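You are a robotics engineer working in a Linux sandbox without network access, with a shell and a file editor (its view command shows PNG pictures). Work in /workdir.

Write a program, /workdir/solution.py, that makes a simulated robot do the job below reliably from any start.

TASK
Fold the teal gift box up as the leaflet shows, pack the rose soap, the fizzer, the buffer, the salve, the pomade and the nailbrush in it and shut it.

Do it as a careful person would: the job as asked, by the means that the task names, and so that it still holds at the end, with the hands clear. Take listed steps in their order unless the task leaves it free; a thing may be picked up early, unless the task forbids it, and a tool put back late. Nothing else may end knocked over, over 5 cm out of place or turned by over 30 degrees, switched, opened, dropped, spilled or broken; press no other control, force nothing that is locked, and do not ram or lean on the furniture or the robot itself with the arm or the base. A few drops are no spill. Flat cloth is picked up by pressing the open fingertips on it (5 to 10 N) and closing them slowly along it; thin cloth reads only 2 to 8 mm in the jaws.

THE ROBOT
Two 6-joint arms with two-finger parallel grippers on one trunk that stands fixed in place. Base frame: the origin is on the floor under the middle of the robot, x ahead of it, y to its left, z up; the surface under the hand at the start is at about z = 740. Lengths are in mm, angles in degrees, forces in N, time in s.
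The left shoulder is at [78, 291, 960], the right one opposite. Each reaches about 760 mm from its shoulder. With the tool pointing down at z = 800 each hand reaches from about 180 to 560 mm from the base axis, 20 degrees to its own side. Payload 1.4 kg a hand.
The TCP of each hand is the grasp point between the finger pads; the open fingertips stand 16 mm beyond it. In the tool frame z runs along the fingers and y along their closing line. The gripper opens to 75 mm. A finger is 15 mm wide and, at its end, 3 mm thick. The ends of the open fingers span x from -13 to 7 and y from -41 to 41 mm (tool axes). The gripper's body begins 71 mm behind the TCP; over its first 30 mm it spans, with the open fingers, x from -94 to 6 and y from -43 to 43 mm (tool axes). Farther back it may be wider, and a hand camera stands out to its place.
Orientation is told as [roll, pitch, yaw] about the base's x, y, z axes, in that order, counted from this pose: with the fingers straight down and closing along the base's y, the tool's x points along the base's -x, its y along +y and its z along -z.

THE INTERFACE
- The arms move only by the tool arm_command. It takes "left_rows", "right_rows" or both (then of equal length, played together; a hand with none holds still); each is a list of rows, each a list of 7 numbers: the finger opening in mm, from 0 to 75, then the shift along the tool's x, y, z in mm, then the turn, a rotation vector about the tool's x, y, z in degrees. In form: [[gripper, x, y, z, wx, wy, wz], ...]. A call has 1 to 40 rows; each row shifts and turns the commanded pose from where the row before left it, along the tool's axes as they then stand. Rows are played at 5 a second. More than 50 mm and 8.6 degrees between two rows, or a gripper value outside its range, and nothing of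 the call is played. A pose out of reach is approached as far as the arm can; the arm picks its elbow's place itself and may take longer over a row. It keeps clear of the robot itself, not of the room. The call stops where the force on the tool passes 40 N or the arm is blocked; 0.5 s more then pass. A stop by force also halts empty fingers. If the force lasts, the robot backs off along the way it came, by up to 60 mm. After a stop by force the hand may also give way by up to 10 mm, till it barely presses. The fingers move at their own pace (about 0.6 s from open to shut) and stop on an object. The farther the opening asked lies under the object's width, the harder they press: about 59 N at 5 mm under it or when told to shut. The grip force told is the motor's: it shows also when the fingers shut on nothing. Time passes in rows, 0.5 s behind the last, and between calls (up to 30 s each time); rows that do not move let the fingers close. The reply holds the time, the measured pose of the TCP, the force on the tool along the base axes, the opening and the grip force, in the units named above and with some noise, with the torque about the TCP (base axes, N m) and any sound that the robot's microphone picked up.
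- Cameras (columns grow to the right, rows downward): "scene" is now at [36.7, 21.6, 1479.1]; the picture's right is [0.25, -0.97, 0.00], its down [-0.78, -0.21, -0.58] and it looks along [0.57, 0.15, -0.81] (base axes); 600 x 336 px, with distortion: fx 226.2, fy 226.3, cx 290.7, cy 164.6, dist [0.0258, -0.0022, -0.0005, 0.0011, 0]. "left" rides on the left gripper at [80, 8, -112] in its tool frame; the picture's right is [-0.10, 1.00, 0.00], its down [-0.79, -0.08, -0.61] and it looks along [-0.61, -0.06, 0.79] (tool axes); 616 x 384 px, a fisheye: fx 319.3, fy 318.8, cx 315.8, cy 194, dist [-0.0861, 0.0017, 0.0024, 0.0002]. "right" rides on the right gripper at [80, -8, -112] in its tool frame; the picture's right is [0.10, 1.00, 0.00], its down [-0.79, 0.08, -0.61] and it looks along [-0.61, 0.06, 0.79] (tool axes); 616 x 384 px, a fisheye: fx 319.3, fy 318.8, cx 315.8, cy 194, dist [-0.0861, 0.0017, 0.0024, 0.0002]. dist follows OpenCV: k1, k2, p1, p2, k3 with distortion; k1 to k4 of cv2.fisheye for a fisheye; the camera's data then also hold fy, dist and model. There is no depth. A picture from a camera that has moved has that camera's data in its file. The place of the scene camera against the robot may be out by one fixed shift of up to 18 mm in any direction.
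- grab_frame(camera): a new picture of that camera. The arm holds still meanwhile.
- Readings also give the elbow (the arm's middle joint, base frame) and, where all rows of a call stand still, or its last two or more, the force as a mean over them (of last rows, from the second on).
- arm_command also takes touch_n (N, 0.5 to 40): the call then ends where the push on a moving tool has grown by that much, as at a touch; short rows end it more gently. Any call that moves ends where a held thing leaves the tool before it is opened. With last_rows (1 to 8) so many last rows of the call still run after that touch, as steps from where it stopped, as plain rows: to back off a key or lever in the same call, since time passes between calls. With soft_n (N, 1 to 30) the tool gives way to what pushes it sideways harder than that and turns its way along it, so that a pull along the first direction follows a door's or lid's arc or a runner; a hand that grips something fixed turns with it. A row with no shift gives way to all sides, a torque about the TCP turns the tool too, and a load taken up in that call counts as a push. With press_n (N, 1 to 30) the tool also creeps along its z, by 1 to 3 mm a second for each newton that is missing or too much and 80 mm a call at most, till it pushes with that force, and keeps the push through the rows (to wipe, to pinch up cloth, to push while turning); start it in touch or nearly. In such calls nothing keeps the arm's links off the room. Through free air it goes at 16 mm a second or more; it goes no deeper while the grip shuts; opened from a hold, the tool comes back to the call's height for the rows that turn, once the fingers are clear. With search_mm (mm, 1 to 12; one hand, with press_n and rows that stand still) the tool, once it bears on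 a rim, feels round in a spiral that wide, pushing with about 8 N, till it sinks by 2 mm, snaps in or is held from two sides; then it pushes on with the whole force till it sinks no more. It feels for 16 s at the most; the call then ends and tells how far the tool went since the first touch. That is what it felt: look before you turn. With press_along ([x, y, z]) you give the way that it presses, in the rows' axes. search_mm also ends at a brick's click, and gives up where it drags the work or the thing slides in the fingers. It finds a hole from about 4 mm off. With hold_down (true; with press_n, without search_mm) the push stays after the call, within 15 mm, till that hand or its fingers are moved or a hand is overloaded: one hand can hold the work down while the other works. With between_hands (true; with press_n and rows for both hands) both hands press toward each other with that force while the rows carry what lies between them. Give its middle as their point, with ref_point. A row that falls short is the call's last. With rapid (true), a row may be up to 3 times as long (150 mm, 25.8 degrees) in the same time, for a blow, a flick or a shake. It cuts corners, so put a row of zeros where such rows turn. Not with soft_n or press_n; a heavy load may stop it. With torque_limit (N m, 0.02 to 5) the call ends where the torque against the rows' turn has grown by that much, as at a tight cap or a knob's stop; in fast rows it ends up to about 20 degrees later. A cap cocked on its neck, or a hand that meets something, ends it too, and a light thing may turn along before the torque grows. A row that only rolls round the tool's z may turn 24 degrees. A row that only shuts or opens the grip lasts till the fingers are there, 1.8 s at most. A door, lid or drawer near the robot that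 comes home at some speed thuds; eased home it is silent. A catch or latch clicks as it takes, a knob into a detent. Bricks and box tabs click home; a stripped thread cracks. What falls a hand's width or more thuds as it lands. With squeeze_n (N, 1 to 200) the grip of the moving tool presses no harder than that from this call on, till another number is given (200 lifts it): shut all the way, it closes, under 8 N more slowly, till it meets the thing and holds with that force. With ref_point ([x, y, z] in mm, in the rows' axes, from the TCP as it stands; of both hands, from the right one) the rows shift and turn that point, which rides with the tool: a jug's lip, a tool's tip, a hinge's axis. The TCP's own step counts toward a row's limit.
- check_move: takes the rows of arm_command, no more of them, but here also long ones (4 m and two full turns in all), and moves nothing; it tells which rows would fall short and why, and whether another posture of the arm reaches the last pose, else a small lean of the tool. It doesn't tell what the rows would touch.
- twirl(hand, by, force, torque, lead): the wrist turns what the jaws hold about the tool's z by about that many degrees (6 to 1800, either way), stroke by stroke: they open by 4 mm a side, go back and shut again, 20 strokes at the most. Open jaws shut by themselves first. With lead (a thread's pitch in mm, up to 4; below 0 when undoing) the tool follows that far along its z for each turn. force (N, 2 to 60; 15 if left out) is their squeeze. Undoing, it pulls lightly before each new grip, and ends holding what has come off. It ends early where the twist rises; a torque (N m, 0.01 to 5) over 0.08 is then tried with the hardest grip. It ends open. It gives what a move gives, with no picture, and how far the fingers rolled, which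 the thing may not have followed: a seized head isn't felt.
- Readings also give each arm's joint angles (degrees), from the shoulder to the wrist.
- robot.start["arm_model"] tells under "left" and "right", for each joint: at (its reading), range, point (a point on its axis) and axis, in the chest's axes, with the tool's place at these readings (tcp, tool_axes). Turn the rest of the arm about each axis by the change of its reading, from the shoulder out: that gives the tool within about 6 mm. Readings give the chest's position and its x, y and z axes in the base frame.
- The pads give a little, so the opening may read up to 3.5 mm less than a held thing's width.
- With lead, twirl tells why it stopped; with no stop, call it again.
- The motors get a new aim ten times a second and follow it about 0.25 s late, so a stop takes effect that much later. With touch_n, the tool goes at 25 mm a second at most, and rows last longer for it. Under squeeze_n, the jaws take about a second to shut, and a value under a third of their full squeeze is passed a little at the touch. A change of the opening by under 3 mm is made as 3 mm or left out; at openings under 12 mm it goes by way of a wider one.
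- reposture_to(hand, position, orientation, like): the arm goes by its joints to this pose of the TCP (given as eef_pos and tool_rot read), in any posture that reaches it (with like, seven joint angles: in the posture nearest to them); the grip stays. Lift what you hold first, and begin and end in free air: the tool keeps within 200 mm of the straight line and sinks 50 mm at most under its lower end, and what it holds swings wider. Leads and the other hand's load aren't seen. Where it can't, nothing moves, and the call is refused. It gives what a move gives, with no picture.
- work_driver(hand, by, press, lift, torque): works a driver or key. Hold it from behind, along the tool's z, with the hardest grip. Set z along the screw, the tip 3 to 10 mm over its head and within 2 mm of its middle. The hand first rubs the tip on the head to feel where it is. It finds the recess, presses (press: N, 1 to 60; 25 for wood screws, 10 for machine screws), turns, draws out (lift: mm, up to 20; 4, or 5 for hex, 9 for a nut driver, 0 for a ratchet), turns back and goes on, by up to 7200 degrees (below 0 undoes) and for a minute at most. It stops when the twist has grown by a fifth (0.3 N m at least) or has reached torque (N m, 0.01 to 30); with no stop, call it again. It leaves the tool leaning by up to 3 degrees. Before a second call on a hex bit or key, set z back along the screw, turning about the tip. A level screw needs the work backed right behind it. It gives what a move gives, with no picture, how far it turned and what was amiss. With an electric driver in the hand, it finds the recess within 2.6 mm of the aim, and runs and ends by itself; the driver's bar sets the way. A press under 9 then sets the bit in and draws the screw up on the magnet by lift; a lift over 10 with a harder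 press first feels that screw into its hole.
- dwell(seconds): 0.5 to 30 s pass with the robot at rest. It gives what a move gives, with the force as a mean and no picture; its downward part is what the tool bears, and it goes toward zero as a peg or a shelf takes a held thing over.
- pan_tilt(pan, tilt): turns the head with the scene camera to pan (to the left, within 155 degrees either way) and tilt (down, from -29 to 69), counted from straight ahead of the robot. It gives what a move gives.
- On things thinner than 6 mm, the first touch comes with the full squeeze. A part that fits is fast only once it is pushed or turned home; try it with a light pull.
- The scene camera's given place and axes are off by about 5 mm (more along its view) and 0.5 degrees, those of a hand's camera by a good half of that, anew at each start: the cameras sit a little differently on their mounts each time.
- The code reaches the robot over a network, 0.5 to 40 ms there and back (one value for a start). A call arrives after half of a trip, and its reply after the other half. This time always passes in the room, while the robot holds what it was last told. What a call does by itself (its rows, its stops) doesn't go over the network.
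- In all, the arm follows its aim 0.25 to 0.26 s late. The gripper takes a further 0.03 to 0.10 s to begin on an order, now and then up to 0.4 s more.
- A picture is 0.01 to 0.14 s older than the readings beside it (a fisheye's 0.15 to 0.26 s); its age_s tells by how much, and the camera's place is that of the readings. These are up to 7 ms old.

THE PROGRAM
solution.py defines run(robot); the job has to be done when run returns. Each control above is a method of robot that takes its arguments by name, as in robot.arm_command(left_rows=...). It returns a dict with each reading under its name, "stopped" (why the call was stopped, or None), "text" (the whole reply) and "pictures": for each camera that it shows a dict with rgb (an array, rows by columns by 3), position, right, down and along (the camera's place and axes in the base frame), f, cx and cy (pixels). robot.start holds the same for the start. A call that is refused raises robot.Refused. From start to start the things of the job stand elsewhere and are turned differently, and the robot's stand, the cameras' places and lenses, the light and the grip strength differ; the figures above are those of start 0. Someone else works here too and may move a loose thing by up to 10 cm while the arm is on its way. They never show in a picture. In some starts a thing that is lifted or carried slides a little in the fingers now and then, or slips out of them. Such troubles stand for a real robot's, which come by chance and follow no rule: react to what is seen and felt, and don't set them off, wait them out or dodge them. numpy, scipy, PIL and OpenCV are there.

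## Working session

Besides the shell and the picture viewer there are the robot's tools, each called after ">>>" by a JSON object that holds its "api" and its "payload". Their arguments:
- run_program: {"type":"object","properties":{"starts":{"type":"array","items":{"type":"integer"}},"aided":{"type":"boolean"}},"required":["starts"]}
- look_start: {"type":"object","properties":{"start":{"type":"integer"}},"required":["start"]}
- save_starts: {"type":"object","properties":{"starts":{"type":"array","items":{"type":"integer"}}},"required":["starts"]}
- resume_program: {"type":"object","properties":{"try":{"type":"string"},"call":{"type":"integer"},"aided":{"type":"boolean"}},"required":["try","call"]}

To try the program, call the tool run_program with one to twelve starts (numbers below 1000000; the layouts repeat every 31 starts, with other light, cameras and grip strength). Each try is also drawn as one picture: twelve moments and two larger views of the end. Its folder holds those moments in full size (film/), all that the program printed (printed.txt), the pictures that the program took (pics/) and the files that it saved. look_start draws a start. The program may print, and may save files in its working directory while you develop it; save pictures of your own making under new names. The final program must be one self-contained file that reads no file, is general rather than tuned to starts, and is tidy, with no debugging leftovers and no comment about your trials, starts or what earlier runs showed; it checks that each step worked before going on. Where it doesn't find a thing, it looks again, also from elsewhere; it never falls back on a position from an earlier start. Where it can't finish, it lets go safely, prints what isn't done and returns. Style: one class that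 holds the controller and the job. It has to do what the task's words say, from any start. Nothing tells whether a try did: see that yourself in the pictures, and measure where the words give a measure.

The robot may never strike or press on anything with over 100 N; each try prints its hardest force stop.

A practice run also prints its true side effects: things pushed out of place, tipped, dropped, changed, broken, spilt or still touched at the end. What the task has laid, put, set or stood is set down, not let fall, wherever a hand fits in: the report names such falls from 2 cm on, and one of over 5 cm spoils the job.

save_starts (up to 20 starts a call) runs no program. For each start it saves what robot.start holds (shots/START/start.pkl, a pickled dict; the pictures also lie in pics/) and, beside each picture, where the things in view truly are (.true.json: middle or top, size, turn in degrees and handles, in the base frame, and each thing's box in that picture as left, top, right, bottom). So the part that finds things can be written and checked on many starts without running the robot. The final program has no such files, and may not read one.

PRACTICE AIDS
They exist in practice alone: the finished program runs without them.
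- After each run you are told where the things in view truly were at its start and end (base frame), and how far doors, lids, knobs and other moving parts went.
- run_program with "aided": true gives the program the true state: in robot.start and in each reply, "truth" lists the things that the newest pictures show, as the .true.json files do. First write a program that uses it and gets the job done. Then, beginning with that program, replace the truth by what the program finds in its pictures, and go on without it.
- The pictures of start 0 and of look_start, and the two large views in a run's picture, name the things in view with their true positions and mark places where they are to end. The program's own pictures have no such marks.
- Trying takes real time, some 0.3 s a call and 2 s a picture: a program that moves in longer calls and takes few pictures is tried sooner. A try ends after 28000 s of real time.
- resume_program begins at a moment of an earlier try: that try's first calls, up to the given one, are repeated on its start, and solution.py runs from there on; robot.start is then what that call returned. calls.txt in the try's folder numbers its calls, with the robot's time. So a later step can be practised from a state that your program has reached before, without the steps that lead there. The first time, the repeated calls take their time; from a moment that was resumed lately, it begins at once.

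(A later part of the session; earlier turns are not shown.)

```bash
cd /workdir && cat > lib.py <<'E'
import pickle,json,numpy as np,glob
def start(s): return pickle.load(open(f'/workdir/shots/{s}/start.pkl','rb'))
def truth(s):
    T={}
    for f in glob.glob(f'/workdir/shots/{s}/pics/*.true.json'):
        for t in json.load(open(f))['things']:
            t=dict(t); t.pop('box',None); T[t['name']]=t
    return T
E
python3 -c "
from lib import *
for s in (6,11):
  for k,t in truth(s).items(): print(t)
  print()
for s in range(40):
    T=truth(s); b=T['teal gift box']; d=start(s)
    print(s,b['centre'],b['size'],b['yaw'],[(k[:3],T[k]['centre'][:2]) for k in ['rose soap','fizzer','buffer','salve','pomade','nailbrush'] if k in T])
print(set(k for s in range(40) for k in truth(s)))
for s in range(40):
    d=start(s); print(s,d['left_eef_pos'],d['right_eef_pos'],d['chest position'],d['head pan, tilt'])
"
```

```text
{'name': 'teal gift box', 'centre': [511.0, -13.0, 741.0], 'size': [193.0, 163.0, 3.0], 'yaw': 39.0, 'tilt': 0, 'foot_top_z': [740.0, 743.0]}
{'name': 'rose soap', 'centre': [574.0, -257.0, 750.0], 'size': [52.0, 34.0, 20.0], 'yaw': -83.0, 'tilt': 0, 'foot_top_z': [740.0, 760.0]}
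{'name': 'teal gift box inside', 'top': [510.0, -11.0, 743.0], 'size': [166.0, 126.0], 'yaw': 39.0}
{'name': 'fizzer', 'centre': [617.0, -390.0, 750.0], 'size': [36.0, 36.0, 20.0], 'yaw': 33.0, 'tilt': 0, 'foot_top_z': [740.0, 760.0]}
{'name': 'buffer', 'centre': [708.0, 405.0, 750.0], 'size': [56.0, 24.0, 20.0], 'yaw': -138.0, 'tilt': 0, 'foot_top_z': [740.0, 760.0]}
{'name': 'salve', 'centre': [491.0, -360.0, 749.0], 'size': [36.0, 36.0, 18.0], 'yaw': 77.0, 'tilt': 0, 'foot_top_z': [740.0, 758.0]}
{'name': 'pomade', 'centre': [430.0, 360.0, 749.0], 'size': [42.0, 42.0, 19.0], 'yaw': -123.0, 'tilt': 0, 'foot_top_z': [740.0, 759.0]}
{'name': 'nailbrush', 'centre': [607.0, 370.0, 750.0], 'size': [60.0, 28.0, 20.0], 'yaw': -174.0, 'tilt': 0, 'foot_top_z': [740.0, 760.0]}
{'name': 'teal gift box lid flap', 'centre': [322.0, 225.0, 741.0], 'handles': [[314.0, 235.0, 741.0]], 'moves': 'turns', 'axis': [0.78, 0.62, 0.0], 'pivot': [334.0, 209.0, 741.0], 'now': 0.0, 'shut_open': [90.0, 0.0]}
{'name': 'teal gift box right lid wing', 'centre': [466.0, 221.0, 741.0], 'handles': [[470.0, 239.0, 741.0]], 'moves': 'turns', 'axis': [0.62, -0.78, 0.0], 'pivot': [454.0, 207.0, 741.0], 'now': 0.0, 'shut_open': [90.0, 0.0]}
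{'name': 'teal gift box lid', 'centre': [382.0, 149.0, 741.0], 'moves': 'turns', 'axis': [0.78, 0.62, 0.0], 'pivot': [430.0, 89.0, 741.0], 'now': -0.0, 'shut_open': [90.0, 0.0]}
{'name': 'teal gift box left front ear', 'centre': [484.0, -172.0, 741.0], 'handles': [[506.0, -184.0, 741.0]], 'moves': 'turns', 'axis': [-0.78, -0.62, 0.0], 'pivot': [465.0, -150.0, 741.0], 'now': -0.0, 'shut_open': [90.0, 0.0]}

{'name': 'teal gift box', 'centre': [423.0, -20.0, 741.0], 'size': [193.0, 163.0, 3.0], 'yaw': 1.0, 'tilt': 0, 'foot_top_z': [740.0, 743.0]}
{'name': 'rose soap', 'centre': [379.0, -350.0, 750.0], 'size': [52.0, 34.0, 20.0], 'yaw': 11.0, 'tilt': 0, 'foot_top_z': [740.0, 760.0]}
{'name': 'teal gift box inside', 'top': [423.0, -19.0, 743.0], 'size': [166.0, 126.0], 'yaw': 1.0}
{'name': 'fizzer', 'centre': [521.0, -285.0, 750.0], 'size': [36.0, 36.0, 20.0], 'yaw': -5.0, 'tilt': 0, 'foot_top_z': [740.0, 760.0]}
{'name': 'buffer', 'centre': [522.0, 473.0, 750.0], 'size': [56.0, 24.0, 20.0], 'yaw': -28.0, 'tilt': 0, 'foot_top_z': [740.0, 760.0]}
{'name': 'salve', 'centre': [588.0, -413.0, 749.0], 'size': [36.0, 36.0, 18.0], 'yaw': 2.0, 'tilt': 0, 'foot_top_z': [740.0, 758.0]}
{'name': 'pomade', 'centre': [288.0, 306.0, 749.0], 'size': [42.0, 42.0, 19.0], 'yaw': -44.0, 'tilt': 0, 'foot_top_z': [740.0, 759.0]}
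{'name': 'nailbrush', 'centre': [656.0, 193.0, 750.0], 'size': [60.0, 28.0, 20.0], 'yaw': 163.0, 'tilt': 0, 'foot_top_z': [740.0, 760.0]}
{'name': 'teal gift box lid flap', 'centre': [416.0, 283.0, 741.0], 'handles': [[416.0, 296.0, 741.0]], 'moves': 'turns', 'axis': [1.0, 0.02, 0.0], 'pivot': [417.0, 263.0, 741.0], 'now': 0.0, 'shut_open': [90.0, 0.0]}
{'name': 'teal gift box left lid wing', 'centre': [307.0, 188.0, 741.0], 'handles': [[293.0, 199.0, 741.0]], 'moves': 'turns', 'axis': [-0.02, 1.0, 0.0], 'pivot': [326.0, 185.0, 741.0], 'now': 0.0, 'shut_open': [90.0, 0.0]}
{'name': 'teal gift box lid', 'centre': [418.0, 187.0, 741.0], 'moves': 'turns', 'axis': [1.0, 0.02, 0.0], 'pivot': [420.0, 110.0, 741.0], 'now': 0.0, 'shut_open': [90.0, 0.0]}
{'name': 'teal gift box right lid wing', 'centre': [529.0, 193.0, 741.0], 'handles': [[543.0, 204.0, 741.0]], 'moves': 'turns', 'axis': [0.02, -1.0, 0.0], 'pivot': [510.0, 189.0, 741.0], 'now': 0.0, 'shut_open': [90.0, 0.0]}
{'name': 'teal gift box inner wall', 'centre': [427.0, -182.0, 741.0], 'handles': [[427.0, -198.0, 741.0]], 'moves': 'turns', 'axis': [-1.0, -0.02, 0.0], 'pivot': [426.0, -158.0, 741.0], 'now': -0.0, 'shut_open': [90.0, 0.0]}

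0 [359.0, 27.0, 741.0] [193.0, 163.0, 3.0] -3.0 [('ros', [613.0, -288.0]), ('fiz', [375.0, -283.0]), ('buf', [538.0, 491.0]), ('sal', [450.0, -396.0]), ('pom', [365.0, 473.0]), ('nai', [549.0, 362.0])]
1 [440.0, -109.0, 741.0] [193.0, 163.0, 3.0] 22.0 [('ros', [479.0, -383.0]), ('fiz', [624.0, -328.0]), ('buf', [427.0, 433.0]), ('sal', [380.0, -403.0]), ('pom', [630.0, 305.0]), ('nai', [409.0, 315.0])]
2 [447.0, -156.0, 741.0] [193.0, 163.0, 3.0] 22.0 [('ros', [428.0, -426.0]), ('fiz', [527.0, -429.0]), ('buf', [571.0, 340.0]), ('sal', [697.0, -213.0]), ('pom', [540.0, 148.0]), ('nai', [330.0, 322.0])]
3 [457.0, -39.0, 741.0] [193.0, 163.0, 3.0] 1.0 [('ros', [442.0, -327.0]), ('fiz', [333.0, -246.0]), ('buf', [387.0, 479.0]), ('sal', [661.0, 78.0]), ('pom', [304.0, 354.0]), ('nai', [409.0, 345.0])]
4 [370.0, -33.0, 741.0] [193.0, 163.0, 3.0] 6.0 [('ros', [366.0, -306.0]), ('fiz', [271.0, -266.0]), ('buf', [625.0, 332.0]), ('sal', [535.0, -290.0]), ('pom', [495.0, 450.0]), ('nai', [412.0, 462.0])]
5 [433.0, -56.0, 741.0] [193.0, 163.0, 3.0] -179.0 [('ros', [587.0, -453.0]), ('fiz', [392.0, -531.0]), ('buf', [429.0, 189.0]), ('sal', [323.0, -353.0]), ('pom', [256.0, 18.0]), ('nai', [502.0, 289.0])]
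6 [511.0, -13.0, 741.0] [193.0, 163.0, 3.0] 39.0 [('ros', [574.0, -257.0]), ('fiz', [617.0, -390.0]), ('buf', [708.0, 405.0]), ('sal', [491.0, -360.0]), ('pom', [430.0, 360.0]), ('nai', [607.0, 370.0])]
7 [453.0, -171.0, 741.0] [193.0, 163.0, 3.0] 4.0 [('ros', [469.0, -539.0]), ('fiz', [365.0, -419.0]), ('buf', [492.0, 322.0]), ('sal', [614.0, -381.0]), ('pom', [570.0, 241.0]), ('nai', [403.0, 222.0])]
8 [361.0, -159.0, 741.0] [193.0, 163.0, 3.0] 12.0 [('ros', [417.0, -534.0]), ('fiz', [476.0, -420.0]), ('buf', [576.0, 133.0]), ('sal', [292.0, -421.0]), ('pom', [491.0, 120.0]), ('nai', [370.0, 280.0])]
9 [508.0, -153.0, 741.0] [193.0, 163.0, 3.0] -10.0 [('ros', [376.0, -388.0]), ('fiz', [592.0, -390.0]), ('buf', [524.0, 260.0]), ('sal', [492.0, -395.0]), ('pom', [770.0, 147.0]), ('nai', [405.0, 222.0])]
10 [471.0, -52.0, 741.0] [193.0, 163.0, 3.0] -9.0 [('ros', [390.0, -304.0]), ('fiz', [511.0, -359.0]), ('buf', [384.0, 385.0]), ('sal', [306.0, -256.0]), ('pom', [472.0, 298.0]), ('nai', [600.0, 347.0])]
11 [423.0, -20.0, 741.0] [193.0, 163.0, 3.0] 1.0 [('ros', [379.0, -350.0]), ('fiz', [521.0, -285.0]), ('buf', [522.0, 473.0]), ('sal', [588.0, -413.0]), ('pom', [288.0, 306.0]), ('nai', [656.0, 193.0])]
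12 [499.0, -114.0, 741.0] [193.0, 163.0, 3.0] 19.0 [('ros', [381.0, -390.0]), ('fiz', [679.0, -433.0]), ('buf', [654.0, 161.0]), ('sal', [331.0, -245.0]), ('pom', [343.0, 252.0]), ('nai', [443.0, 278.0])]
13 [403.0, -71.0, 741.0] [193.0, 163.0, 3.0] -1.0 [('ros', [397.0, -323.0]), ('fiz', [476.0, -370.0]), ('buf', [215.0, 158.0]), ('sal', [366.0, -457.0]), ('pom', [260.0, 259.0]), ('nai', [687.0, 195.0])]
14 [429.0, -81.0, 741.0] [193.0, 163.0, 3.0] 1.0 [('ros', [385.0, -423.0]), ('fiz', [559.0, -481.0]), ('buf', [626.0, 115.0]), ('sal', [372.0, -505.0]), ('pom', [696.0, 252.0]), ('nai', [463.0, 329.0])]
15 [507.0, -108.0, 741.0] [193.0, 163.0, 3.0] 21.0 [('ros', [477.0, -370.0]), ('fiz', [460.0, -513.0]), ('buf', [668.0, 202.0]), ('sal', [373.0, -285.0]), ('pom', [461.0, 280.0]), ('nai', [603.0, 295.0])]
16 [439.0, 64.0, 741.0] [193.0, 163.0, 3.0] -13.0 [('ros', [341.0, -411.0]), ('fiz', [467.0, -256.0]), ('buf', [665.0, 282.0]), ('sal', [639.0, -287.0]), ('pom', [704.0, 389.0]), ('nai', [371.0, 442.0])]
17 [460.0, -58.0, 741.0] [193.0, 163.0, 3.0] -9.0 [('ros', [344.0, -332.0]), ('fiz', [609.0, -259.0]), ('buf', [435.0, 316.0]), ('sal', [548.0, -398.0]), ('nai', [309.0, 229.0])]
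18 [476.0, -173.0, 741.0] [193.0, 163.0, 3.0] 17.0 [('ros', [574.0, -479.0]), ('fiz', [415.0, -474.0]), ('buf', [448.0, 196.0]), ('sal', [621.0, -406.0]), ('pom', [629.0, 244.0]), ('nai', [646.0, 65.0])]
19 [457.0, 46.0, 741.0] [193.0, 163.0, 3.0] -23.0 [('ros', [461.0, -223.0]), ('fiz', [375.0, -377.0]), ('buf', [455.0, 397.0]), ('sal', [564.0, -352.0]), ('pom', [366.0, 260.0]), ('nai', [332.0, 400.0])]
20 [438.0, -115.0, 741.0] [193.0, 163.0, 3.0] 24.0 [('ros', [334.0, -404.0]), ('fiz', [428.0, -369.0]), ('buf', [549.0, 118.0]), ('sal', [296.0, -290.0]), ('pom', [289.0, 243.0]), ('nai', [328.0, 423.0])]
21 [424.0, -57.0, 741.0] [193.0, 163.0, 3.0] 14.0 [('ros', [290.0, -409.0]), ('fiz', [593.0, -316.0]), ('buf', [432.0, 324.0]), ('sal', [365.0, -339.0]), ('pom', [294.0, 325.0]), ('nai', [393.0, 405.0])]
22 [485.0, -43.0, 741.0] [193.0, 163.0, 3.0] 24.0 [('ros', [529.0, -315.0]), ('fiz', [374.0, -251.0]), ('buf', [338.0, 372.0]), ('sal', [656.0, -262.0]), ('pom', [517.0, 337.0]), ('nai', [629.0, 409.0])]
23 [322.0, -19.0, 741.0] [193.0, 163.0, 3.0] -17.0 [('ros', [451.0, -259.0]), ('fiz', [342.0, -286.0]), ('buf', [554.0, 273.0]), ('sal', [539.0, -29.0]), ('pom', [429.0, 356.0]), ('nai', [518.0, 419.0])]
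24 [404.0, 72.0, 741.0] [193.0, 163.0, 3.0] -5.0 [('ros', [390.0, -272.0]), ('fiz', [567.0, -234.0]), ('buf', [424.0, 445.0]), ('sal', [597.0, -309.0]), ('pom', [527.0, 454.0]), ('nai', [358.0, 488.0])]
25 [446.0, 75.0, 741.0] [193.0, 163.0, 3.0] 25.0 [('ros', [371.0, -243.0]), ('fiz', [424.0, -398.0]), ('buf', [530.0, 355.0]), ('sal', [489.0, -169.0]), ('pom', [577.0, 507.0]), ('nai', [753.0, 376.0])]
26 [428.0, -28.0, 741.0] [193.0, 163.0, 3.0] -19.0 [('ros', [345.0, -325.0]), ('fiz', [366.0, -416.0]), ('buf', [367.0, 319.0]), ('sal', [625.0, -275.0]), ('pom', [290.0, 409.0]), ('nai', [624.0, 443.0])]
27 [443.0, -57.0, 741.0] [193.0, 163.0, 3.0] -4.0 [('ros', [521.0, -359.0]), ('fiz', [363.0, -293.0]), ('buf', [272.0, 157.0]), ('sal', [506.0, -479.0]), ('pom', [700.0, 76.0]), ('nai', [420.0, 318.0])]
28 [505.0, -15.0, 741.0] [193.0, 163.0, 3.0] -159.0 [('ros', [609.0, -392.0]), ('fiz', [469.0, -455.0]), ('buf', [633.0, 307.0]), ('sal', [478.0, -344.0]), ('pom', [449.0, 242.0]), ('nai', [456.0, 390.0])]
29 [417.0, -123.0, 741.0] [193.0, 163.0, 3.0] 2.0 [('ros', [292.0, -339.0]), ('fiz', [405.0, -369.0]), ('buf', [558.0, 159.0]), ('sal', [665.0, -253.0]), ('pom', [323.0, 267.0]), ('nai', [469.0, 305.0])]
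30 [328.0, -76.0, 741.0] [193.0, 163.0, 3.0] 29.0 [('ros', [327.0, -360.0]), ('fiz', [580.0, -359.0]), ('buf', [447.0, 211.0]), ('sal', [231.0, -329.0]), ('pom', [405.0, 289.0]), ('nai', [440.0, 395.0])]
31 [359.0, 27.0, 741.0] [193.0, 163.0, 3.0] -3.0 [('ros', [613.0, -288.0]), ('fiz', [375.0, -283.0]), ('buf', [538.0, 491.0]), ('sal', [450.0, -396.0]), ('pom', [365.0, 473.0]), ('nai', [549.0, 362.0])]
32 [440.0, -109.0, 741.0] [193.0, 163.0, 3.0] 22.0 [('ros', [479.0, -383.0]), ('fiz', [624.0, -328.0]), ('buf', [427.0, 433.0]), ('sal', [380.0, -403.0]), ('pom', [630.0, 305.0]), ('nai', [409.0, 315.0])]
33 [447.0, -156.0, 741.0] [193.0, 163.0, 3.0] 22.0 [('ros', [428.0, -426.0]), ('fiz', [527.0, -429.0]), ('buf', [571.0, 340.0]), ('sal', [697.0, -213.0]), ('pom', [540.0, 148.0]), ('nai', [330.0, 322.0])]
34 [457.0, -39.0, 741.0] [193.0, 163.0, 3.0] 1.0 [('ros', [442.0, -327.0]), ('fiz', [333.0, -246.0]), ('buf', [387.0, 479.0]), ('sal', [661.0, 78.0]), ('pom', [304.0, 354.0]), ('nai', [409.0, 345.0])]
35 [370.0, -33.0, 741.0] [193.0, 163.0, 3.0] 6.0 [('ros', [366.0, -306.0]), ('fiz', [271.0, -266.0]), ('buf', [625.0, 332.0]), ('sal', [535.0, -290.0]), ('pom', [495.0, 450.0]), ('nai', [412.0, 462.0])]
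36 [433.0, -56.0, 741.0] [193.0, 163.0, 3.0] -179.0 [('ros', [587.0, -453.0]), ('fiz', [392.0, -531.0]), ('buf', [429.0, 189.0]), ('sal', [323.0, -353.0]), ('pom', [256.0, 18.0]), ('nai', [502.0, 289.0])]
37 [511.0, -13.0, 741.0] [193.0, 163.0, 3.0] 39.0 [('ros', [574.0, -257.0]), ('fiz', [617.0, -390.0]), ('buf', [708.0, 405.0]), ('sal', [491.0, -360.0]), ('pom', [430.0, 360.0]), ('nai', [607.0, 370.0])]
38 [453.0, -171.0, 741.0] [193.0, 163.0, 3.0] 4.0 [('ros', [469.0, -539.0]), ('fiz', [365.0, -419.0]), ('buf', [492.0, 322.0]), ('sal', [614.0, -381.0]), ('pom', [570.0, 242.0]), ('nai', [403.0, 222.0])]
39 [361.0, -159.0, 741.0] [193.0, 163.0, 3.0] 12.0 [('ros', [417.0, -534.0]), ('fiz', [477.0, -420.0]), ('buf', [576.0, 133.0]), ('sal', [292.0, -421.0]), ('pom', [491.0, 120.0]), ('nai', [370.0, 280.0])]
{'salve', 'teal gift box back wall', 'rose soap', 'teal gift box right lid wing', 'teal gift box left lid wing', 'pomade', 'teal gift box right front ear', 'teal gift box left side', 'teal gift box inside', 'teal gift box left front ear', 'teal gift box lid flap', 'teal gift box inner wall', 'teal gift box right back ear', 'teal gift box front wall', 'teal gift box right side', 'buffer', 'teal gift box left back ear', 'fizzer', 'teal gift box wall top', 'teal gift box', 'teal gift box lid', 'nailbrush'}
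0 [292.5, 160.9, 1001.2] [279.8, -437.8, 977.3] [-0.1, -0.2, 959.9] [14.7, 54.2]
1 [275.3, 446.5, 1013.4] [302.2, -138.9, 977.7] [-0.1, 0.0, 960.2] [-7.5, 51.3]
2 [287.2, 430.2, 950.8] [288.8, -166.2, 1015.3] [0.1, -0.2, 959.9] [-1.2, 57.3]
3 [283.0, 175.9, 1020.6] [258.6, -83.8, 1000.9] [0.0, -0.1, 960.0] [5.5, 65.3]
4 [308.2, 541.7, 954.3] [318.4, -103.7, 953.2] [-0.1, 0.0, 959.9] [-5.7, 53.1]
5 [375.3, 446.2, 951.6] [315.9, -233.6, 1015.9] [-0.1, -0.2, 960.1] [-9.6, 61.9]
6 [259.5, 465.0, 989.2] [267.3, -458.8, 995.5] [0.1, 0.1, 960.1] [-9.2, 61.0]
7 [294.9, 408.1, 991.8] [309.0, -243.3, 999.6] [-0.0, -0.0, 959.9] [-25.9, 67.3]
8 [303.8, 385.9, 985.7] [288.7, -267.6, 951.7] [-0.0, 0.1, 959.9] [-8.7, 62.1]
9 [266.0, 58.2, 952.7] [275.4, -575.8, 953.3] [-0.0, 0.1, 959.9] [-1.8, 55.8]
10 [327.7, 526.8, 953.4] [359.5, -159.9, 952.4] [-0.0, -0.1, 959.8] [7.3, 60.5]
11 [333.6, 514.5, 952.4] [320.6, -534.6, 951.7] [-0.0, 0.0, 960.2] [9.5, 65.2]
12 [266.1, 55.2, 1006.8] [373.5, -250.4, 952.1] [-0.0, -0.0, 959.9] [-12.5, 58.6]
13 [264.2, 65.2, 1006.1] [331.7, -212.1, 951.4] [-0.0, 0.2, 959.9] [0.3, 56.6]
14 [292.7, 415.2, 994.8] [274.0, -576.4, 952.1] [0.0, 0.0, 960.0] [2.8, 60.9]
15 [284.6, 429.9, 952.1] [323.4, -224.7, 952.4] [-0.0, -0.0, 960.0] [-17.5, 62.8]
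16 [309.5, 544.9, 952.6] [261.7, -81.9, 997.7] [0.1, 0.1, 960.1] [6.3, 57.5]
17 [316.2, 102.2, 952.0] [306.1, -133.6, 1007.6] [0.0, -0.1, 959.9] [-2.3, 57.3]
18 [299.9, 400.7, 947.9] [323.5, -224.2, 991.6] [0.1, -0.0, 959.9] [-9.2, 56.9]
19 [295.4, 156.5, 973.3] [339.8, -505.8, 951.8] [-0.0, -0.1, 960.1] [11.6, 68.8]
20 [288.4, 427.8, 950.3] [347.3, -256.6, 951.8] [0.0, 0.1, 960.2] [-11.1, 63.7]
21 [261.5, 73.8, 1013.2] [303.0, -136.8, 999.5] [0.0, -0.0, 959.9] [2.5, 62.3]
22 [257.6, 471.0, 987.9] [304.9, -134.9, 953.1] [-0.1, 0.1, 959.8] [10.1, 58.3]
23 [293.4, 158.6, 1003.9] [321.9, -82.7, 953.2] [-0.0, 0.0, 959.8] [8.0, 63.7]
24 [314.4, 239.3, 997.5] [364.0, -466.6, 950.6] [-0.0, -0.0, 960.1] [5.1, 60.2]
25 [292.1, 561.8, 953.5] [355.2, -481.0, 952.7] [0.0, 0.1, 959.8] [6.3, 62.2]
26 [346.3, 193.0, 952.1] [352.1, -175.0, 952.0] [-0.0, 0.1, 960.0] [0.9, 48.8]
27 [322.5, 89.5, 951.7] [287.1, -168.6, 1020.9] [0.1, 0.1, 960.0] [-8.3, 60.8]
28 [359.8, 164.8, 953.2] [250.8, -476.6, 1001.9] [-0.0, 0.0, 959.9] [-6.1, 56.4]
29 [318.6, 94.6, 953.1] [322.8, -227.0, 952.0] [-0.3, 0.0, 960.2] [-19.4, 51.8]
30 [315.9, 103.1, 952.3] [345.0, -194.7, 971.1] [-0.1, -0.1, 960.1] [7.0, 65.1]
31 [244.3, 485.7, 987.8] [280.3, -437.9, 988.3] [-0.1, -0.2, 959.8] [-0.1, 60.9]
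32 [312.9, 115.7, 984.7] [361.8, -215.3, 952.1] [-0.1, -0.1, 960.1] [0.7, 58.4]
33 [287.7, 429.0, 1015.8] [345.7, -189.6, 952.7] [-0.1, 0.0, 960.0] [-6.4, 58.1]
34 [325.8, 221.4, 995.1] [311.4, -117.1, 953.0] [0.0, -0.1, 960.1] [15.6, 61.3]
35 [310.2, 545.8, 954.2] [323.3, -85.7, 953.3] [-0.0, -0.0, 960.0] [2.7, 56.5]
36 [268.5, 44.8, 980.0] [317.4, -231.9, 952.3] [-0.2, -0.1, 960.0] [-13.1, 52.1]
37 [299.4, 151.1, 998.7] [356.5, -165.8, 951.9] [0.1, 0.0, 959.9] [5.5, 58.9]
38 [372.7, 451.3, 951.7] [303.3, -250.4, 987.8] [-0.1, -0.0, 960.0] [-9.1, 57.6]
39 [304.9, 385.8, 951.2] [194.2, -523.5, 979.6] [-0.1, -0.1, 960.1] [-16.6, 62.2]
```

```bash
cd /workdir && python3 -c "
from lib import *
from collections import defaultdict
A=defaultdict(lambda: defaultdict(list))
for s in range(40):
    T=truth(s); b=T['teal gift box']
    c=np.array(b['centre']); y=np.radians(b['yaw'])
    # refine yaw with far parts
    for n in ['teal gift box lid flap','teal gift box lid']:
        if n in T:
            d=np.array(T[n]['centre'])-c; y=np.arctan2(d[1],d[0])-np.pi/2; break
    else: continue
    R=np.array([[np.cos(y),np.sin(y),0],[-np.sin(y),np.cos(y),0],[0,0,1]])
    for k,t in T.items():
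        if 'pivot' in t:
            A[k]['centre'].append(R@(t['centre']-c)); A[k]['pivot'].append(R@(t['pivot']-c)); A[k]['axis'].append(R@t['axis']);A[k]['so'].append(t['shut_open'])
            if 'handles' in t: A[k]['h'].append(R@(t['handles'][0]-c))
np.set_printoptions(precision=1,suppress=True)
for k in sorted(A):
    print(k[14:],len(A[k]['centre']),{a:np.mean(v,0) for a,v in A[k].items()})
"
python3 -c "
from lib import *
import cv2
ims=[start(s)['pictures']['scene']['rgb'][:,:,::-1] for s in range(12,33)]
im=np.vstack([np.hstack(ims[i*3:i*3+3]) for i in range(4)])
cv2.imwrite('v/a.png',im)
im=np.vstack([np.hstack(ims[i*3:i*3+3]) for i in range(4,7)])
cv2.imwrite('v/b.png',im)
"
```

```text
back wall 12 {'centre': array([ -0.2, 106.2,   0. ]), 'pivot': array([-0.1, 81.6,  0. ]), 'axis': array([1., 0., 0.]), 'so': array([90.,  0.])}
front wall 16 {'centre': array([   0.2, -106.3,    0. ]), 'pivot': array([ -0.1, -81.6,   0. ]), 'axis': array([-1., -0.,  0.]), 'so': array([90.,  0.])}
inner wall 13 {'centre': array([  -0.1, -161.6,    0. ]), 'pivot': array([   0.2, -137.3,    0. ]), 'axis': array([-1.,  0.,  0.]), 'so': array([90.,  0.]), 'h': array([   0.1, -177.7,    0. ])}
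left back ear 16 {'centre': array([-120.9,  105.8,    0. ]), 'pivot': array([-121.7,   78. ,    0. ]), 'axis': array([1., 0., 0.]), 'so': array([90.,  0.]), 'h': array([-111. ,  126.7,    0. ])}
left front ear 18 {'centre': array([-120.9, -107.3,    0. ]), 'pivot': array([-121.8,  -78.2,    0. ]), 'axis': array([-1., -0.,  0.]), 'so': array([90.,  0.]), 'h': array([-111.2, -130.2,    0. ])}
left lid wing 21 {'centre': array([-110.8,  210.5,    0. ]), 'pivot': array([-91.9, 207.4,   0. ]), 'axis': array([-0.,  1.,  0.]), 'so': array([90.,  0.]), 'h': array([-125.1,  221.8,    0. ])}
left side 16 {'centre': array([-121.2,    0. ,    0. ]), 'pivot': array([-96.5,   0.1,   0. ]), 'axis': array([-0.,  1.,  0.]), 'so': array([90.,  0.])}
lid 23 {'centre': array([ -0.1, 207.1,   0. ]), 'pivot': array([ -0.1, 130.5,   0. ]), 'axis': array([1., 0., 0.]), 'so': array([90.,  0.])}
lid flap 17 {'centre': array([  0. , 303.7,   0. ]), 'pivot': array([  0.1, 283.7,   0. ]), 'axis': array([1., 0., 0.]), 'so': array([90.,  0.]), 'h': array([ -0. , 316.6,   0. ])}
right back ear 5 {'centre': array([120.8, 105.7,   0. ]), 'pivot': array([121.7,  77.7,   0. ]), 'axis': array([1., 0., 0.]), 'so': array([90.,  0.]), 'h': array([116.9, 126.6,   0. ])}
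right front ear 3 {'centre': array([ 120.6, -108. ,    0. ]), 'pivot': array([121.4, -78.4,   0. ]), 'axis': array([-1.,  0.,  0.]), 'so': array([90.,  0.]), 'h': array([ 116.5, -130.6,    0. ])}
right lid wing 10 {'centre': array([110.7, 210.4,   0. ]), 'pivot': array([ 91.9, 207.4,   0. ]), 'axis': array([ 0., -1.,  0.]), 'so': array([90.,  0.]), 'h': array([125. , 221.7,   0. ])}
right side 2 {'centre': array([121. ,  -0.4,   0. ]), 'pivot': array([96. ,  0.1,  0. ]), 'axis': array([ 0., -1.,  0.]), 'so': array([90.,  0.])}
wall top 16 {'centre': array([  -0.2, -134. ,    0. ]), 'pivot': array([  -0.1, -130.7,    0. ]), 'axis': array([-1., -0.,  0.]), 'so': array([90.,  0.])}
```

View /workdir/v/a.png

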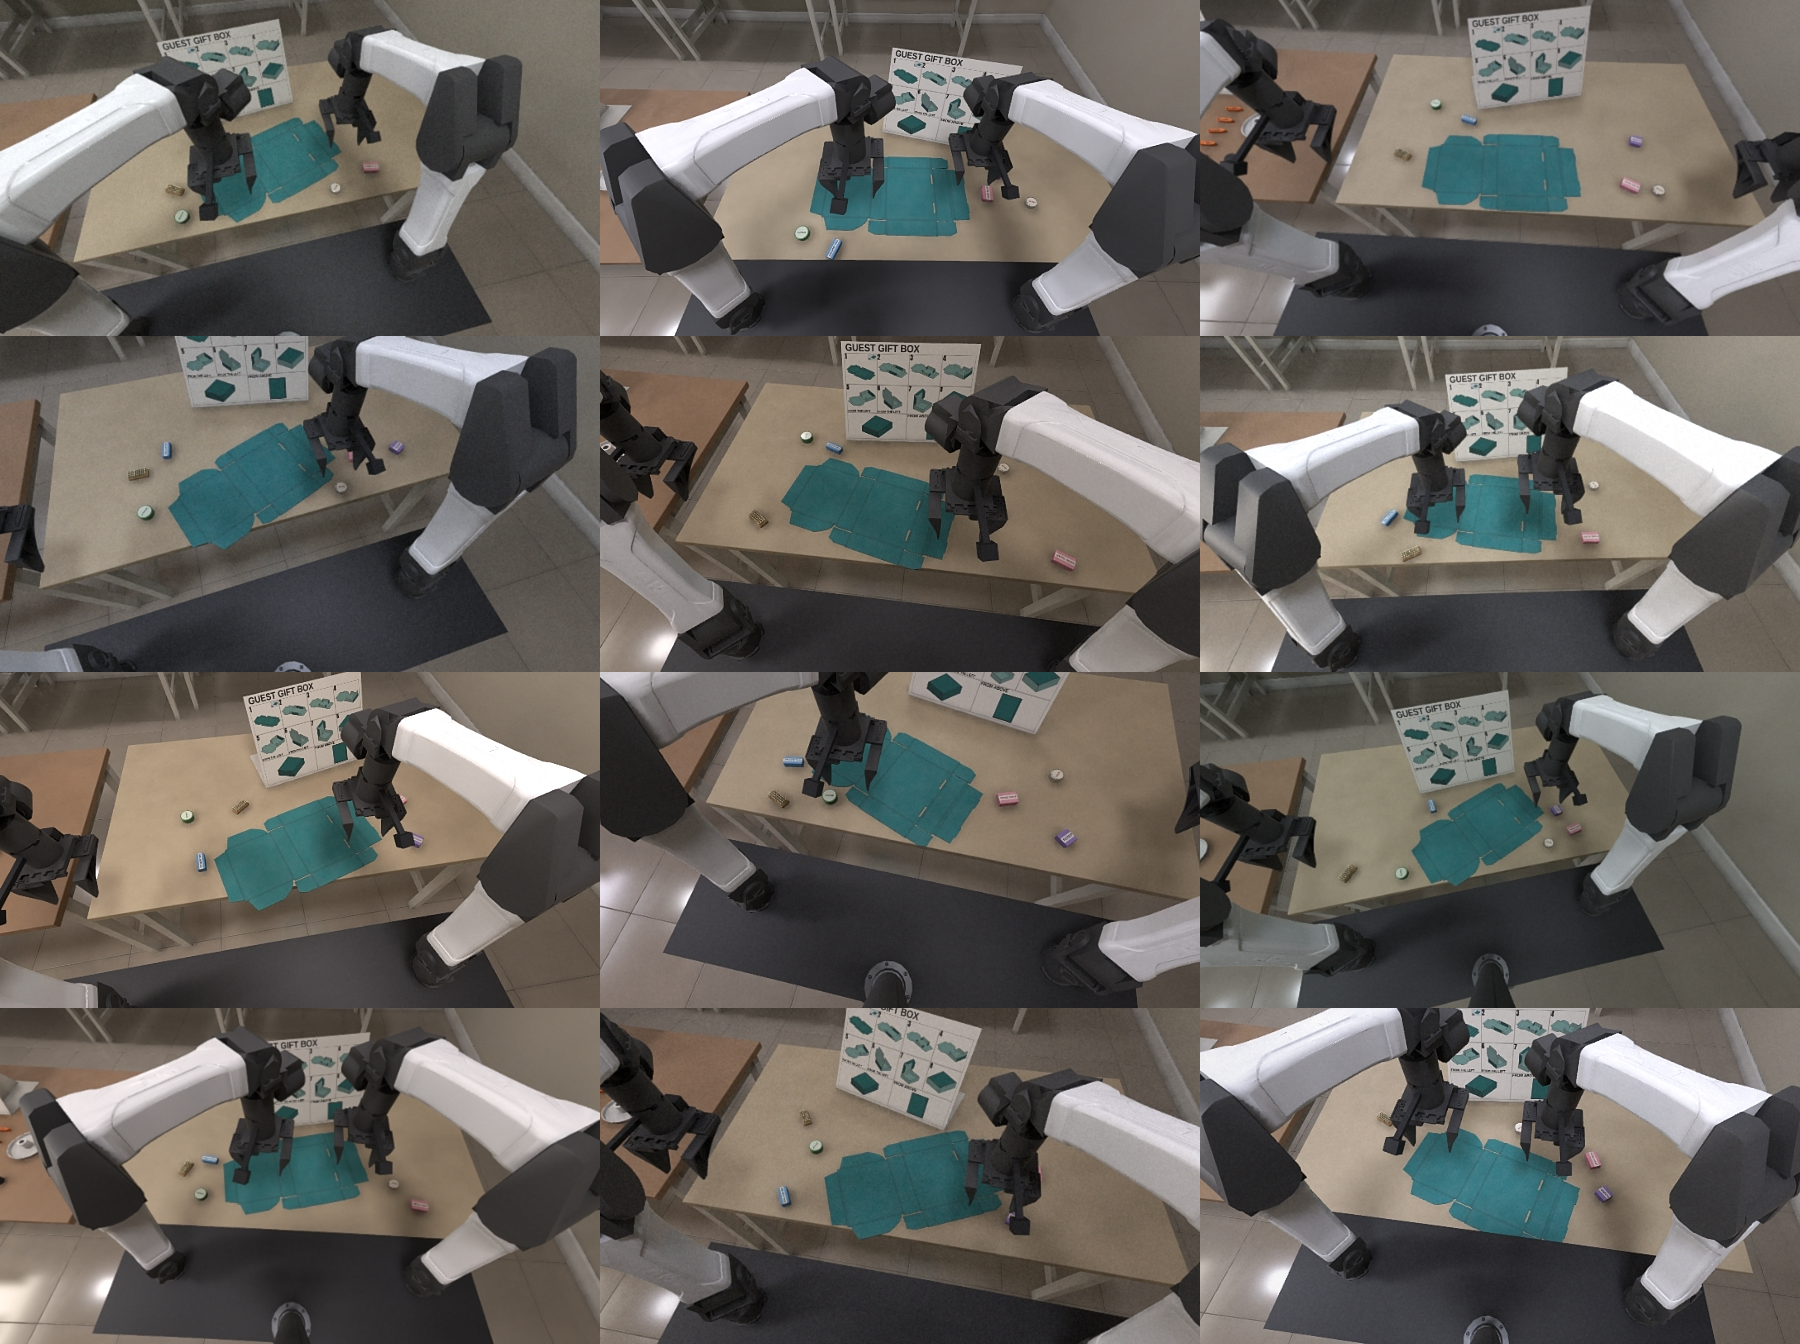

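View /workdir/v/b.png

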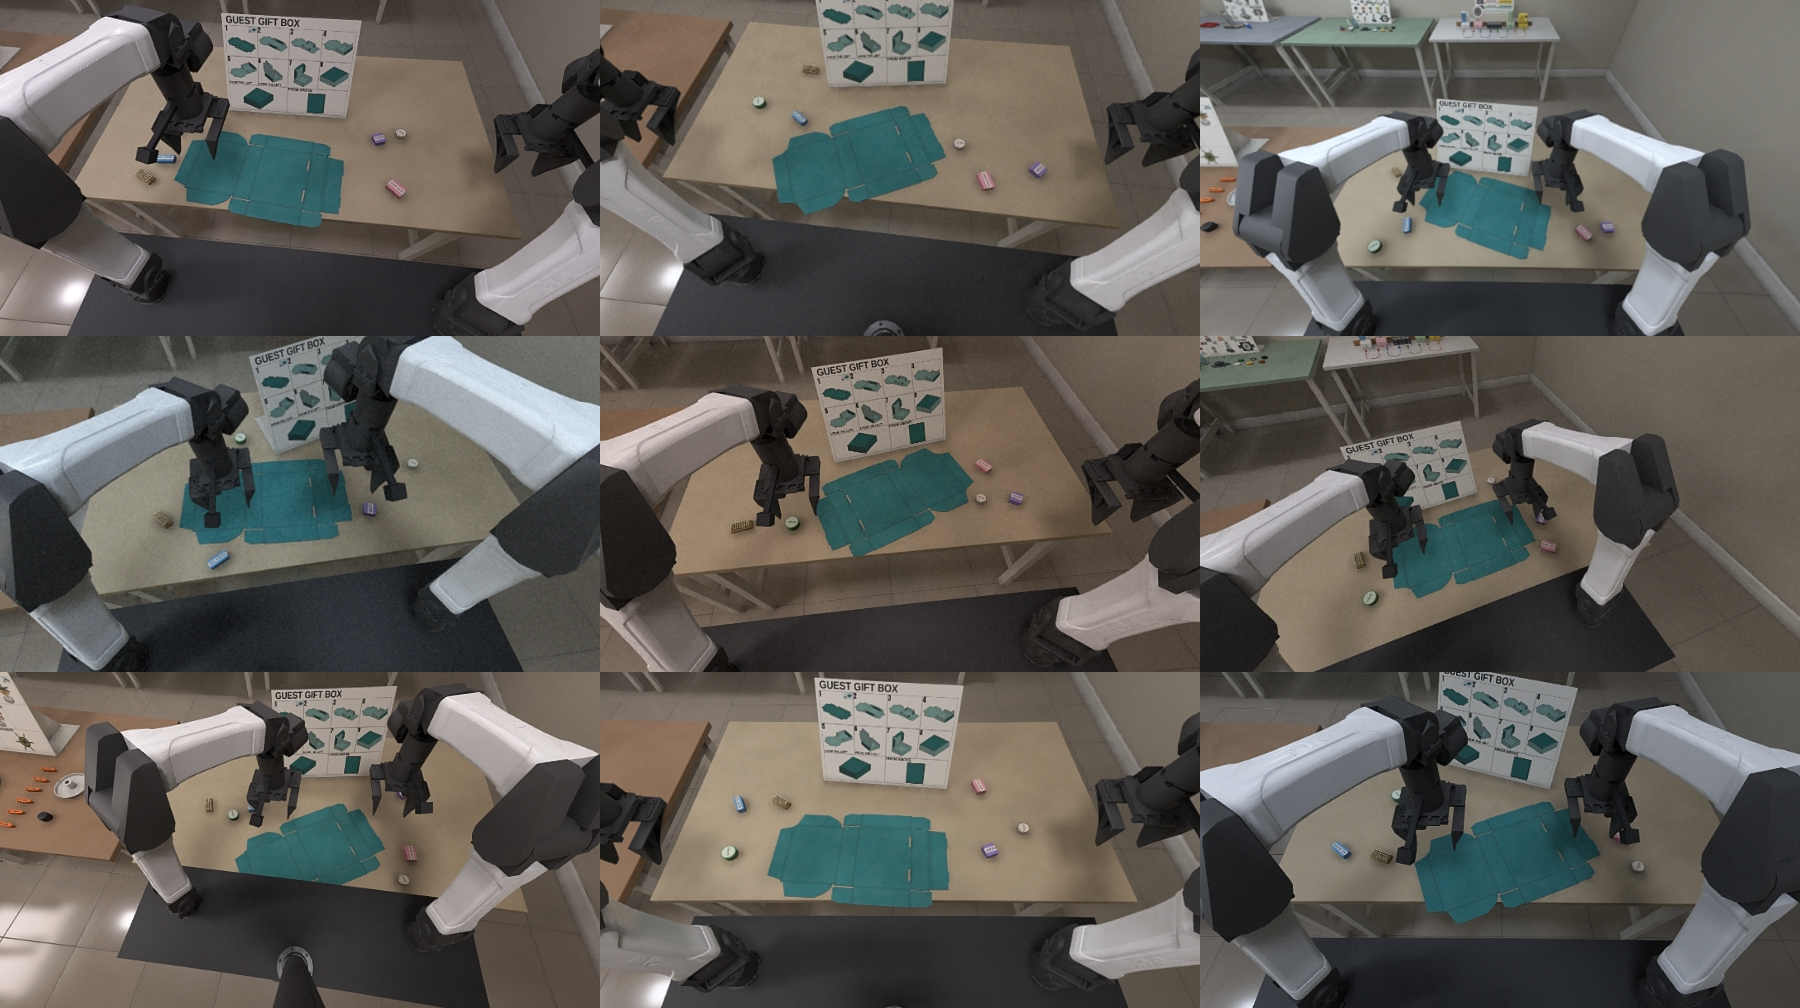

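```bash
cd /workdir && mkdir -p dev && cat > dev/base0.py <<'E'
import numpy as np, cv2, pickle
from scipy.spatial.transform import Rotation as Rot
np.set_printoptions(precision=1,suppress=True,linewidth=200)
R0=np.diag([-1.,1.,-1.])
def rpy(r,p,y): return Rot.from_euler('xyz',[r,p,y],degrees=True).as_matrix()@R0
class B:
    def __init__(s,robot):
        s.r=robot; s.last=robot.start
        s.P={h:np.array(robot.start[h+'_eef_pos']) for h in ('left','right')}
        s.R={h:rpy(*robot.start[h+'_tool_rot']) for h in ('left','right')}
        s.G={h:robot.start[h+'_opening'] for h in ('left','right')}
    def move(s,h,p=None,R=None,g=None,step=30,ang=7,**kw):
        p=s.P[h] if p is None else np.array(p,float); R=s.R[h] if R is None else R; g=s.G[h] if g is None else g
        rv=Rot.from_matrix(s.R[h].T@R).as_rotvec(degrees=True)
        n=max(1,int(np.ceil(max(np.linalg.norm(p-s.P[h])/step,np.linalg.norm(rv)/ang))))
        rows=[];Rc=s.R[h].copy();d=(p-s.P[h])/n
        for i in range(n):
            rows.append([float(g),*map(float,Rc.T@d),*map(float,rv/n)]); Rc=Rc@Rot.from_rotvec(rv/n,degrees=True).as_matrix()
        for i in range(0,n,40):
            s.last=s.r.arm_command(**{h+'_rows':rows[i:i+40]},**kw)
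        s.P[h]=p;s.R[h]=R;s.G[h]=g
        L=s.last
        print(h,'cmd',p,'err',np.array(L[h+'_eef_pos'])-p,'rot',L[h+'_tool_rot'],'F',L[h+'_force'],'q',L[h+'_joint angles'],L['stopped'])
        return L
E
cat dev/base0.py - > solution.py <<'E'
def run(robot):
    b=B(robot)
    print(robot.start.keys())
    print(robot.start.get('truth'))
    L=b.move('left',[400,100,1000],rpy(0,-20,-10))
    print(L['text']); print(L.keys()); print(L['pictures'].keys()); print(L.get('truth'))
    r=robot.grab_frame(camera='left'); print(r.keys()); print(r['text'])
    b.move('left',[560,70,1000],rpy(0,-30,0))
    robot.grab_frame(camera='left')
    b.move('left',[560,-70,1000],rpy(0,-30,0))
    robot.grab_frame(camera='left')
    b.move('left',[540,-70,930],rpy(0,-30,0))
    robot.grab_frame(camera='left')
    b.move('left',[540,70,930],rpy(0,-30,0))
    robot.grab_frame(camera='left')
    b.move('left',[400,230,880],rpy(0,20,0))
    robot.grab_frame(camera='left')
    b.move('left',[400,90,880],rpy(0,20,0))
    robot.grab_frame(camera='left')
    b.move('left',[400,-50,880],rpy(0,20,0))
    robot.grab_frame(camera='left')
    robot.grab_frame(camera='scene')
E
```

```text
(no output)
```

>>> {"api": "run_program", "payload": {"starts": [31], "aided": true}}

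```text
start 31: the program ran to its end; ended at 14 s after 17 calls; force stops 0; side effects: none; picture: runs/003_start31/film.png
truly, at the start (base frame, mm): teal gift box middle [359.0, 27.0, 741.0], turned -3.0 degrees; rose soap middle [613.0, -288.0, 750.0], turned -164.0 degrees; teal gift box inside top [359.0, 28.0, 743.0], turned -3.0 degrees; fizzer middle [375.0, -283.0, 750.0], turned 110.0 degrees; buffer middle [538.0, 491.0, 750.0], turned -153.0 degrees; salve middle [450.0, -396.0, 749.0], turned -7.0 degrees; pomade middle [365.0, 473.0, 749.0], turned -169.0 degrees; nailbrush middle [549.0, 362.0, 750.0], turned -120.0 degrees; teal gift box lid flap middle [375.0, 330.0, 741.0], turned to 0.0 degrees (shut 90.0, open 0.0); teal gift box left lid wing middle [260.0, 243.0, 741.0], turned to 0.0 degrees (shut 90.0, open 0.0); teal gift box lid middle [370.0, 234.0, 741.0], turned to 0.0 degrees (shut 90.0, open 0.0); teal gift box inner wall middle [351.0, -135.0, 741.0], turned to -0.0 degrees (shut 90.0, open 0.0); teal gift box wall top middle [352.0, -107.0, 741.0], turned to -0.0 degrees (shut 90.0, open 0.0); teal gift box left back ear middle [244.0, 139.0, 741.0], turned to 0.0 degrees (shut 90.0, open 0.0); teal gift box right lid wing middle [481.0, 231.0, 741.0], turned to 0.0 degrees (shut 90.0, open 0.0); teal gift box front wall middle [354.0, -79.0, 741.0], turned to -0.0 degrees (shut 90.0, open 0.0)
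truly, at the end (base frame, mm): teal gift box middle [359.0, 27.0, 741.0], turned -3.0 degrees; rose soap middle [613.0, -288.0, 750.0], turned -164.0 degrees; teal gift box inside top [359.0, 28.0, 743.0], turned -3.0 degrees; fizzer middle [375.0, -283.0, 750.0], turned 110.0 degrees; buffer middle [538.0, 491.0, 750.0], turned -153.0 degrees; salve middle [450.0, -396.0, 749.0], turned -7.0 degrees; pomade middle [365.0, 473.0, 749.0], turned -169.0 degrees; nailbrush middle [549.0, 362.0, 750.0], turned -120.0 degrees; teal gift box back wall middle [365.0, 133.0, 741.0], turned to -0.0 degrees (shut 90.0, open 0.0); teal gift box lid middle [370.0, 234.0, 741.0], turned to 0.0 degrees (shut 90.0, open 0.0); teal gift box right back ear middle [486.0, 126.0, 741.0], turned to 0.0 degrees (shut 90.0, open 0.0); teal gift box left back ear middle [244.0, 139.0, 741.0], turned to 0.0 degrees (shut 90.0, open 0.0); teal gift box right side middle [480.0, 20.0, 741.0], turned to 0.0 degrees (shut 90.0, open 0.0); teal gift box right lid wing middle [481.0, 231.0, 741.0], turned to 0.0 degrees (shut 90.0, open 0.0); teal gift box left side middle [238.0, 33.0, 741.0], turned to 0.0 degrees (shut 90.0, open 0.0); teal gift box left lid wing middle [260.0, 243.0, 741.0], turned to 0.0 degrees (shut 90.0, open 0.0)
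truly, parts that move: teal gift box lid flap turns from 90 (shut) to 0 (open) degrees: 0 at the start, 0 to 0 on the way, 0 at the end; teal gift box left lid wing turns from 90 (shut) to 0 (open) degrees: 0 at the start, 0 to 0 on the way, 0 at the end; teal gift box lid turns from 90 (shut) to 0 (open) degrees: 0 at the start, 0 to 0 on the way, 0 at the end; teal gift box inner wall turns from 90 (shut) to 0 (open) degrees: -0 at the start, -0 to -0 on the way, -0 at the end; teal gift box wall top turns from 90 (shut) to 0 (open) degrees: -0 at the start, -0 to -0 on the way, -0 at the end; teal gift box left back ear turns from 90 (shut) to 0 (open) degrees: 0 at the start, 0 to 0 on the way, 0 at the end; teal gift box right lid wing turns from 90 (shut) to 0 (open) degrees: 0 at the start, 0 to 0 on the way, 0 at the end; teal gift box front wall turns from 90 (shut) to 0 (open) degrees: -0 at the start, -0 to -0 on the way, -0 at the end
t_open': [90.0, 0.0]}, {'name': 'teal gift box right back ear', 'centre': [486.0, 126.0, 741.0], 'handles': [[483.0, 147.0, 741.0]], 'moves': 'turns', 'axis': [1.0, -0.05, 0.0], 'pivot': [485.0, 98.0, 741.0], 'now': 0.0, 'shut_open': [90.0, 0.0]}, {'name': 'teal gift box right side', 'centre': [480.0, 20.0, 741.0], 'moves': 'turns', 'axis': [-0.05, -1.0, 0.0], 'pivot': [456.0, 22.0, 741.0], 'now': 0.0, 'shut_open': [90.0, 0.0]}, {'name': 'teal gift box lid', 'centre': [370.0, 234.0, 741.0], 'moves': 'turns', 'axis': [1.0, -0.05, 0.0], 'pivot': [366.0, 157.0, 741.0], 'now': 0.0, 'shut_open': [90.0, 0.0]}, {'name': 'teal gift box right lid wing', 'centre': [481.0, 231.0, 741.0], 'handles': [[496.0, 241.0, 741.0]], 'moves': 'turns', 'axis': [-0.05, -1.0, 0.0], 'pivot': [462.0, 229.0, 741.0], 'now': 0.0, 'shut_open': [90.0, 0.0]},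 {'name': 'teal gift box left back ear', 'centre': [244.0, 139.0, 741.0], 'handles': [[255.0, 159.0, 741.0]], 'moves': 'turns', 'axis': [1.0, -0.05, 0.0], 'pivot': [242.0, 111.0, 741.0], 'now': 0.0, 'shut_open': [90.0, 0.0]}, {'name': 'teal gift box left side', 'centre': [238.0, 33.0, 741.0], 'moves': 'turns', 'axis': [0.05, 1.0, 0.0], 'pivot': [263.0, 32.0, 741.0], 'now': 0.0, 'shut_open': [90.0, 0.0]}, {'name': 'teal gift box front wall', 'centre': [354.0, -79.0, 741.0], 'moves': 'turns', 'axis': [-1.0, 0.05, 0.0], 'pivot': [355.0, -55.0, 741.0], 'now': -0.0, 'shut_open': [90.0, 0.0]}]
dict_keys(['stopped', 'text', 'taken', 'truth', 'pictures'])
taken
left cmd [ 560.   70. 1000.] err [-23.4   2.4  10.4] rot [-0.9, -29.9, -1.5] F [-1.0, -0.3, 1.4] q [27.4, 54.9, 0.0, 17.9, 79.6, 101.7, 22.8] None
left cmd [ 560.  -70. 1000.] err [-23.8 140.1   0.1] rot [-0.4, -28.7, -2.0] F [-4.1, 2.4, -0.8] q [27.6, 56.5, 0.0, 17.0, 80.1, 101.6, 22.8] None
left cmd [540. -70. 930.] err [-25.9 145.  -10.6] rot [0.6, -27.1, -1.9] F [7.6, -2.6, 0.7] q [28.4, 40.6, 0.0, 64.4, 50.7, 102.2, 24.0] None
left cmd [540.  70. 930.] err [-22.1 142.   -3.7] rot [0.4, -27.9, -1.4] F [5.1, -2.5, 1.2] q [11.9, 28.0, 0.0, 83.4, 41.2, 95.3, 9.3] None
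left cmd [400. 230. 880.] err [-17.5 142.5   3.3] rot [-0.2, 20.4, -1.4] F [-1.7, -1.8, -0.1] q [-9.5, 45.0, 0.0, 71.0, 84.1, 93.6, -10.2] None
left cmd [400.  90. 880.] err [-24.1 148.4  -0.6] rot [0.3, 21.6, -1.4] F [-3.0, 0.7, -1.5] q [8.8, 44.7, 0.0, 73.2, 83.7, 87.5, 6.9] None
left cmd [400. -50. 880.] err [-25.4 176.5   1.2] rot [0.0, 20.6, -1.6] F [-6.4, 1.4, -0.3] q [23.0, 50.9, 0.0, 60.9, 87.5, 82.6, 20.2] None
```

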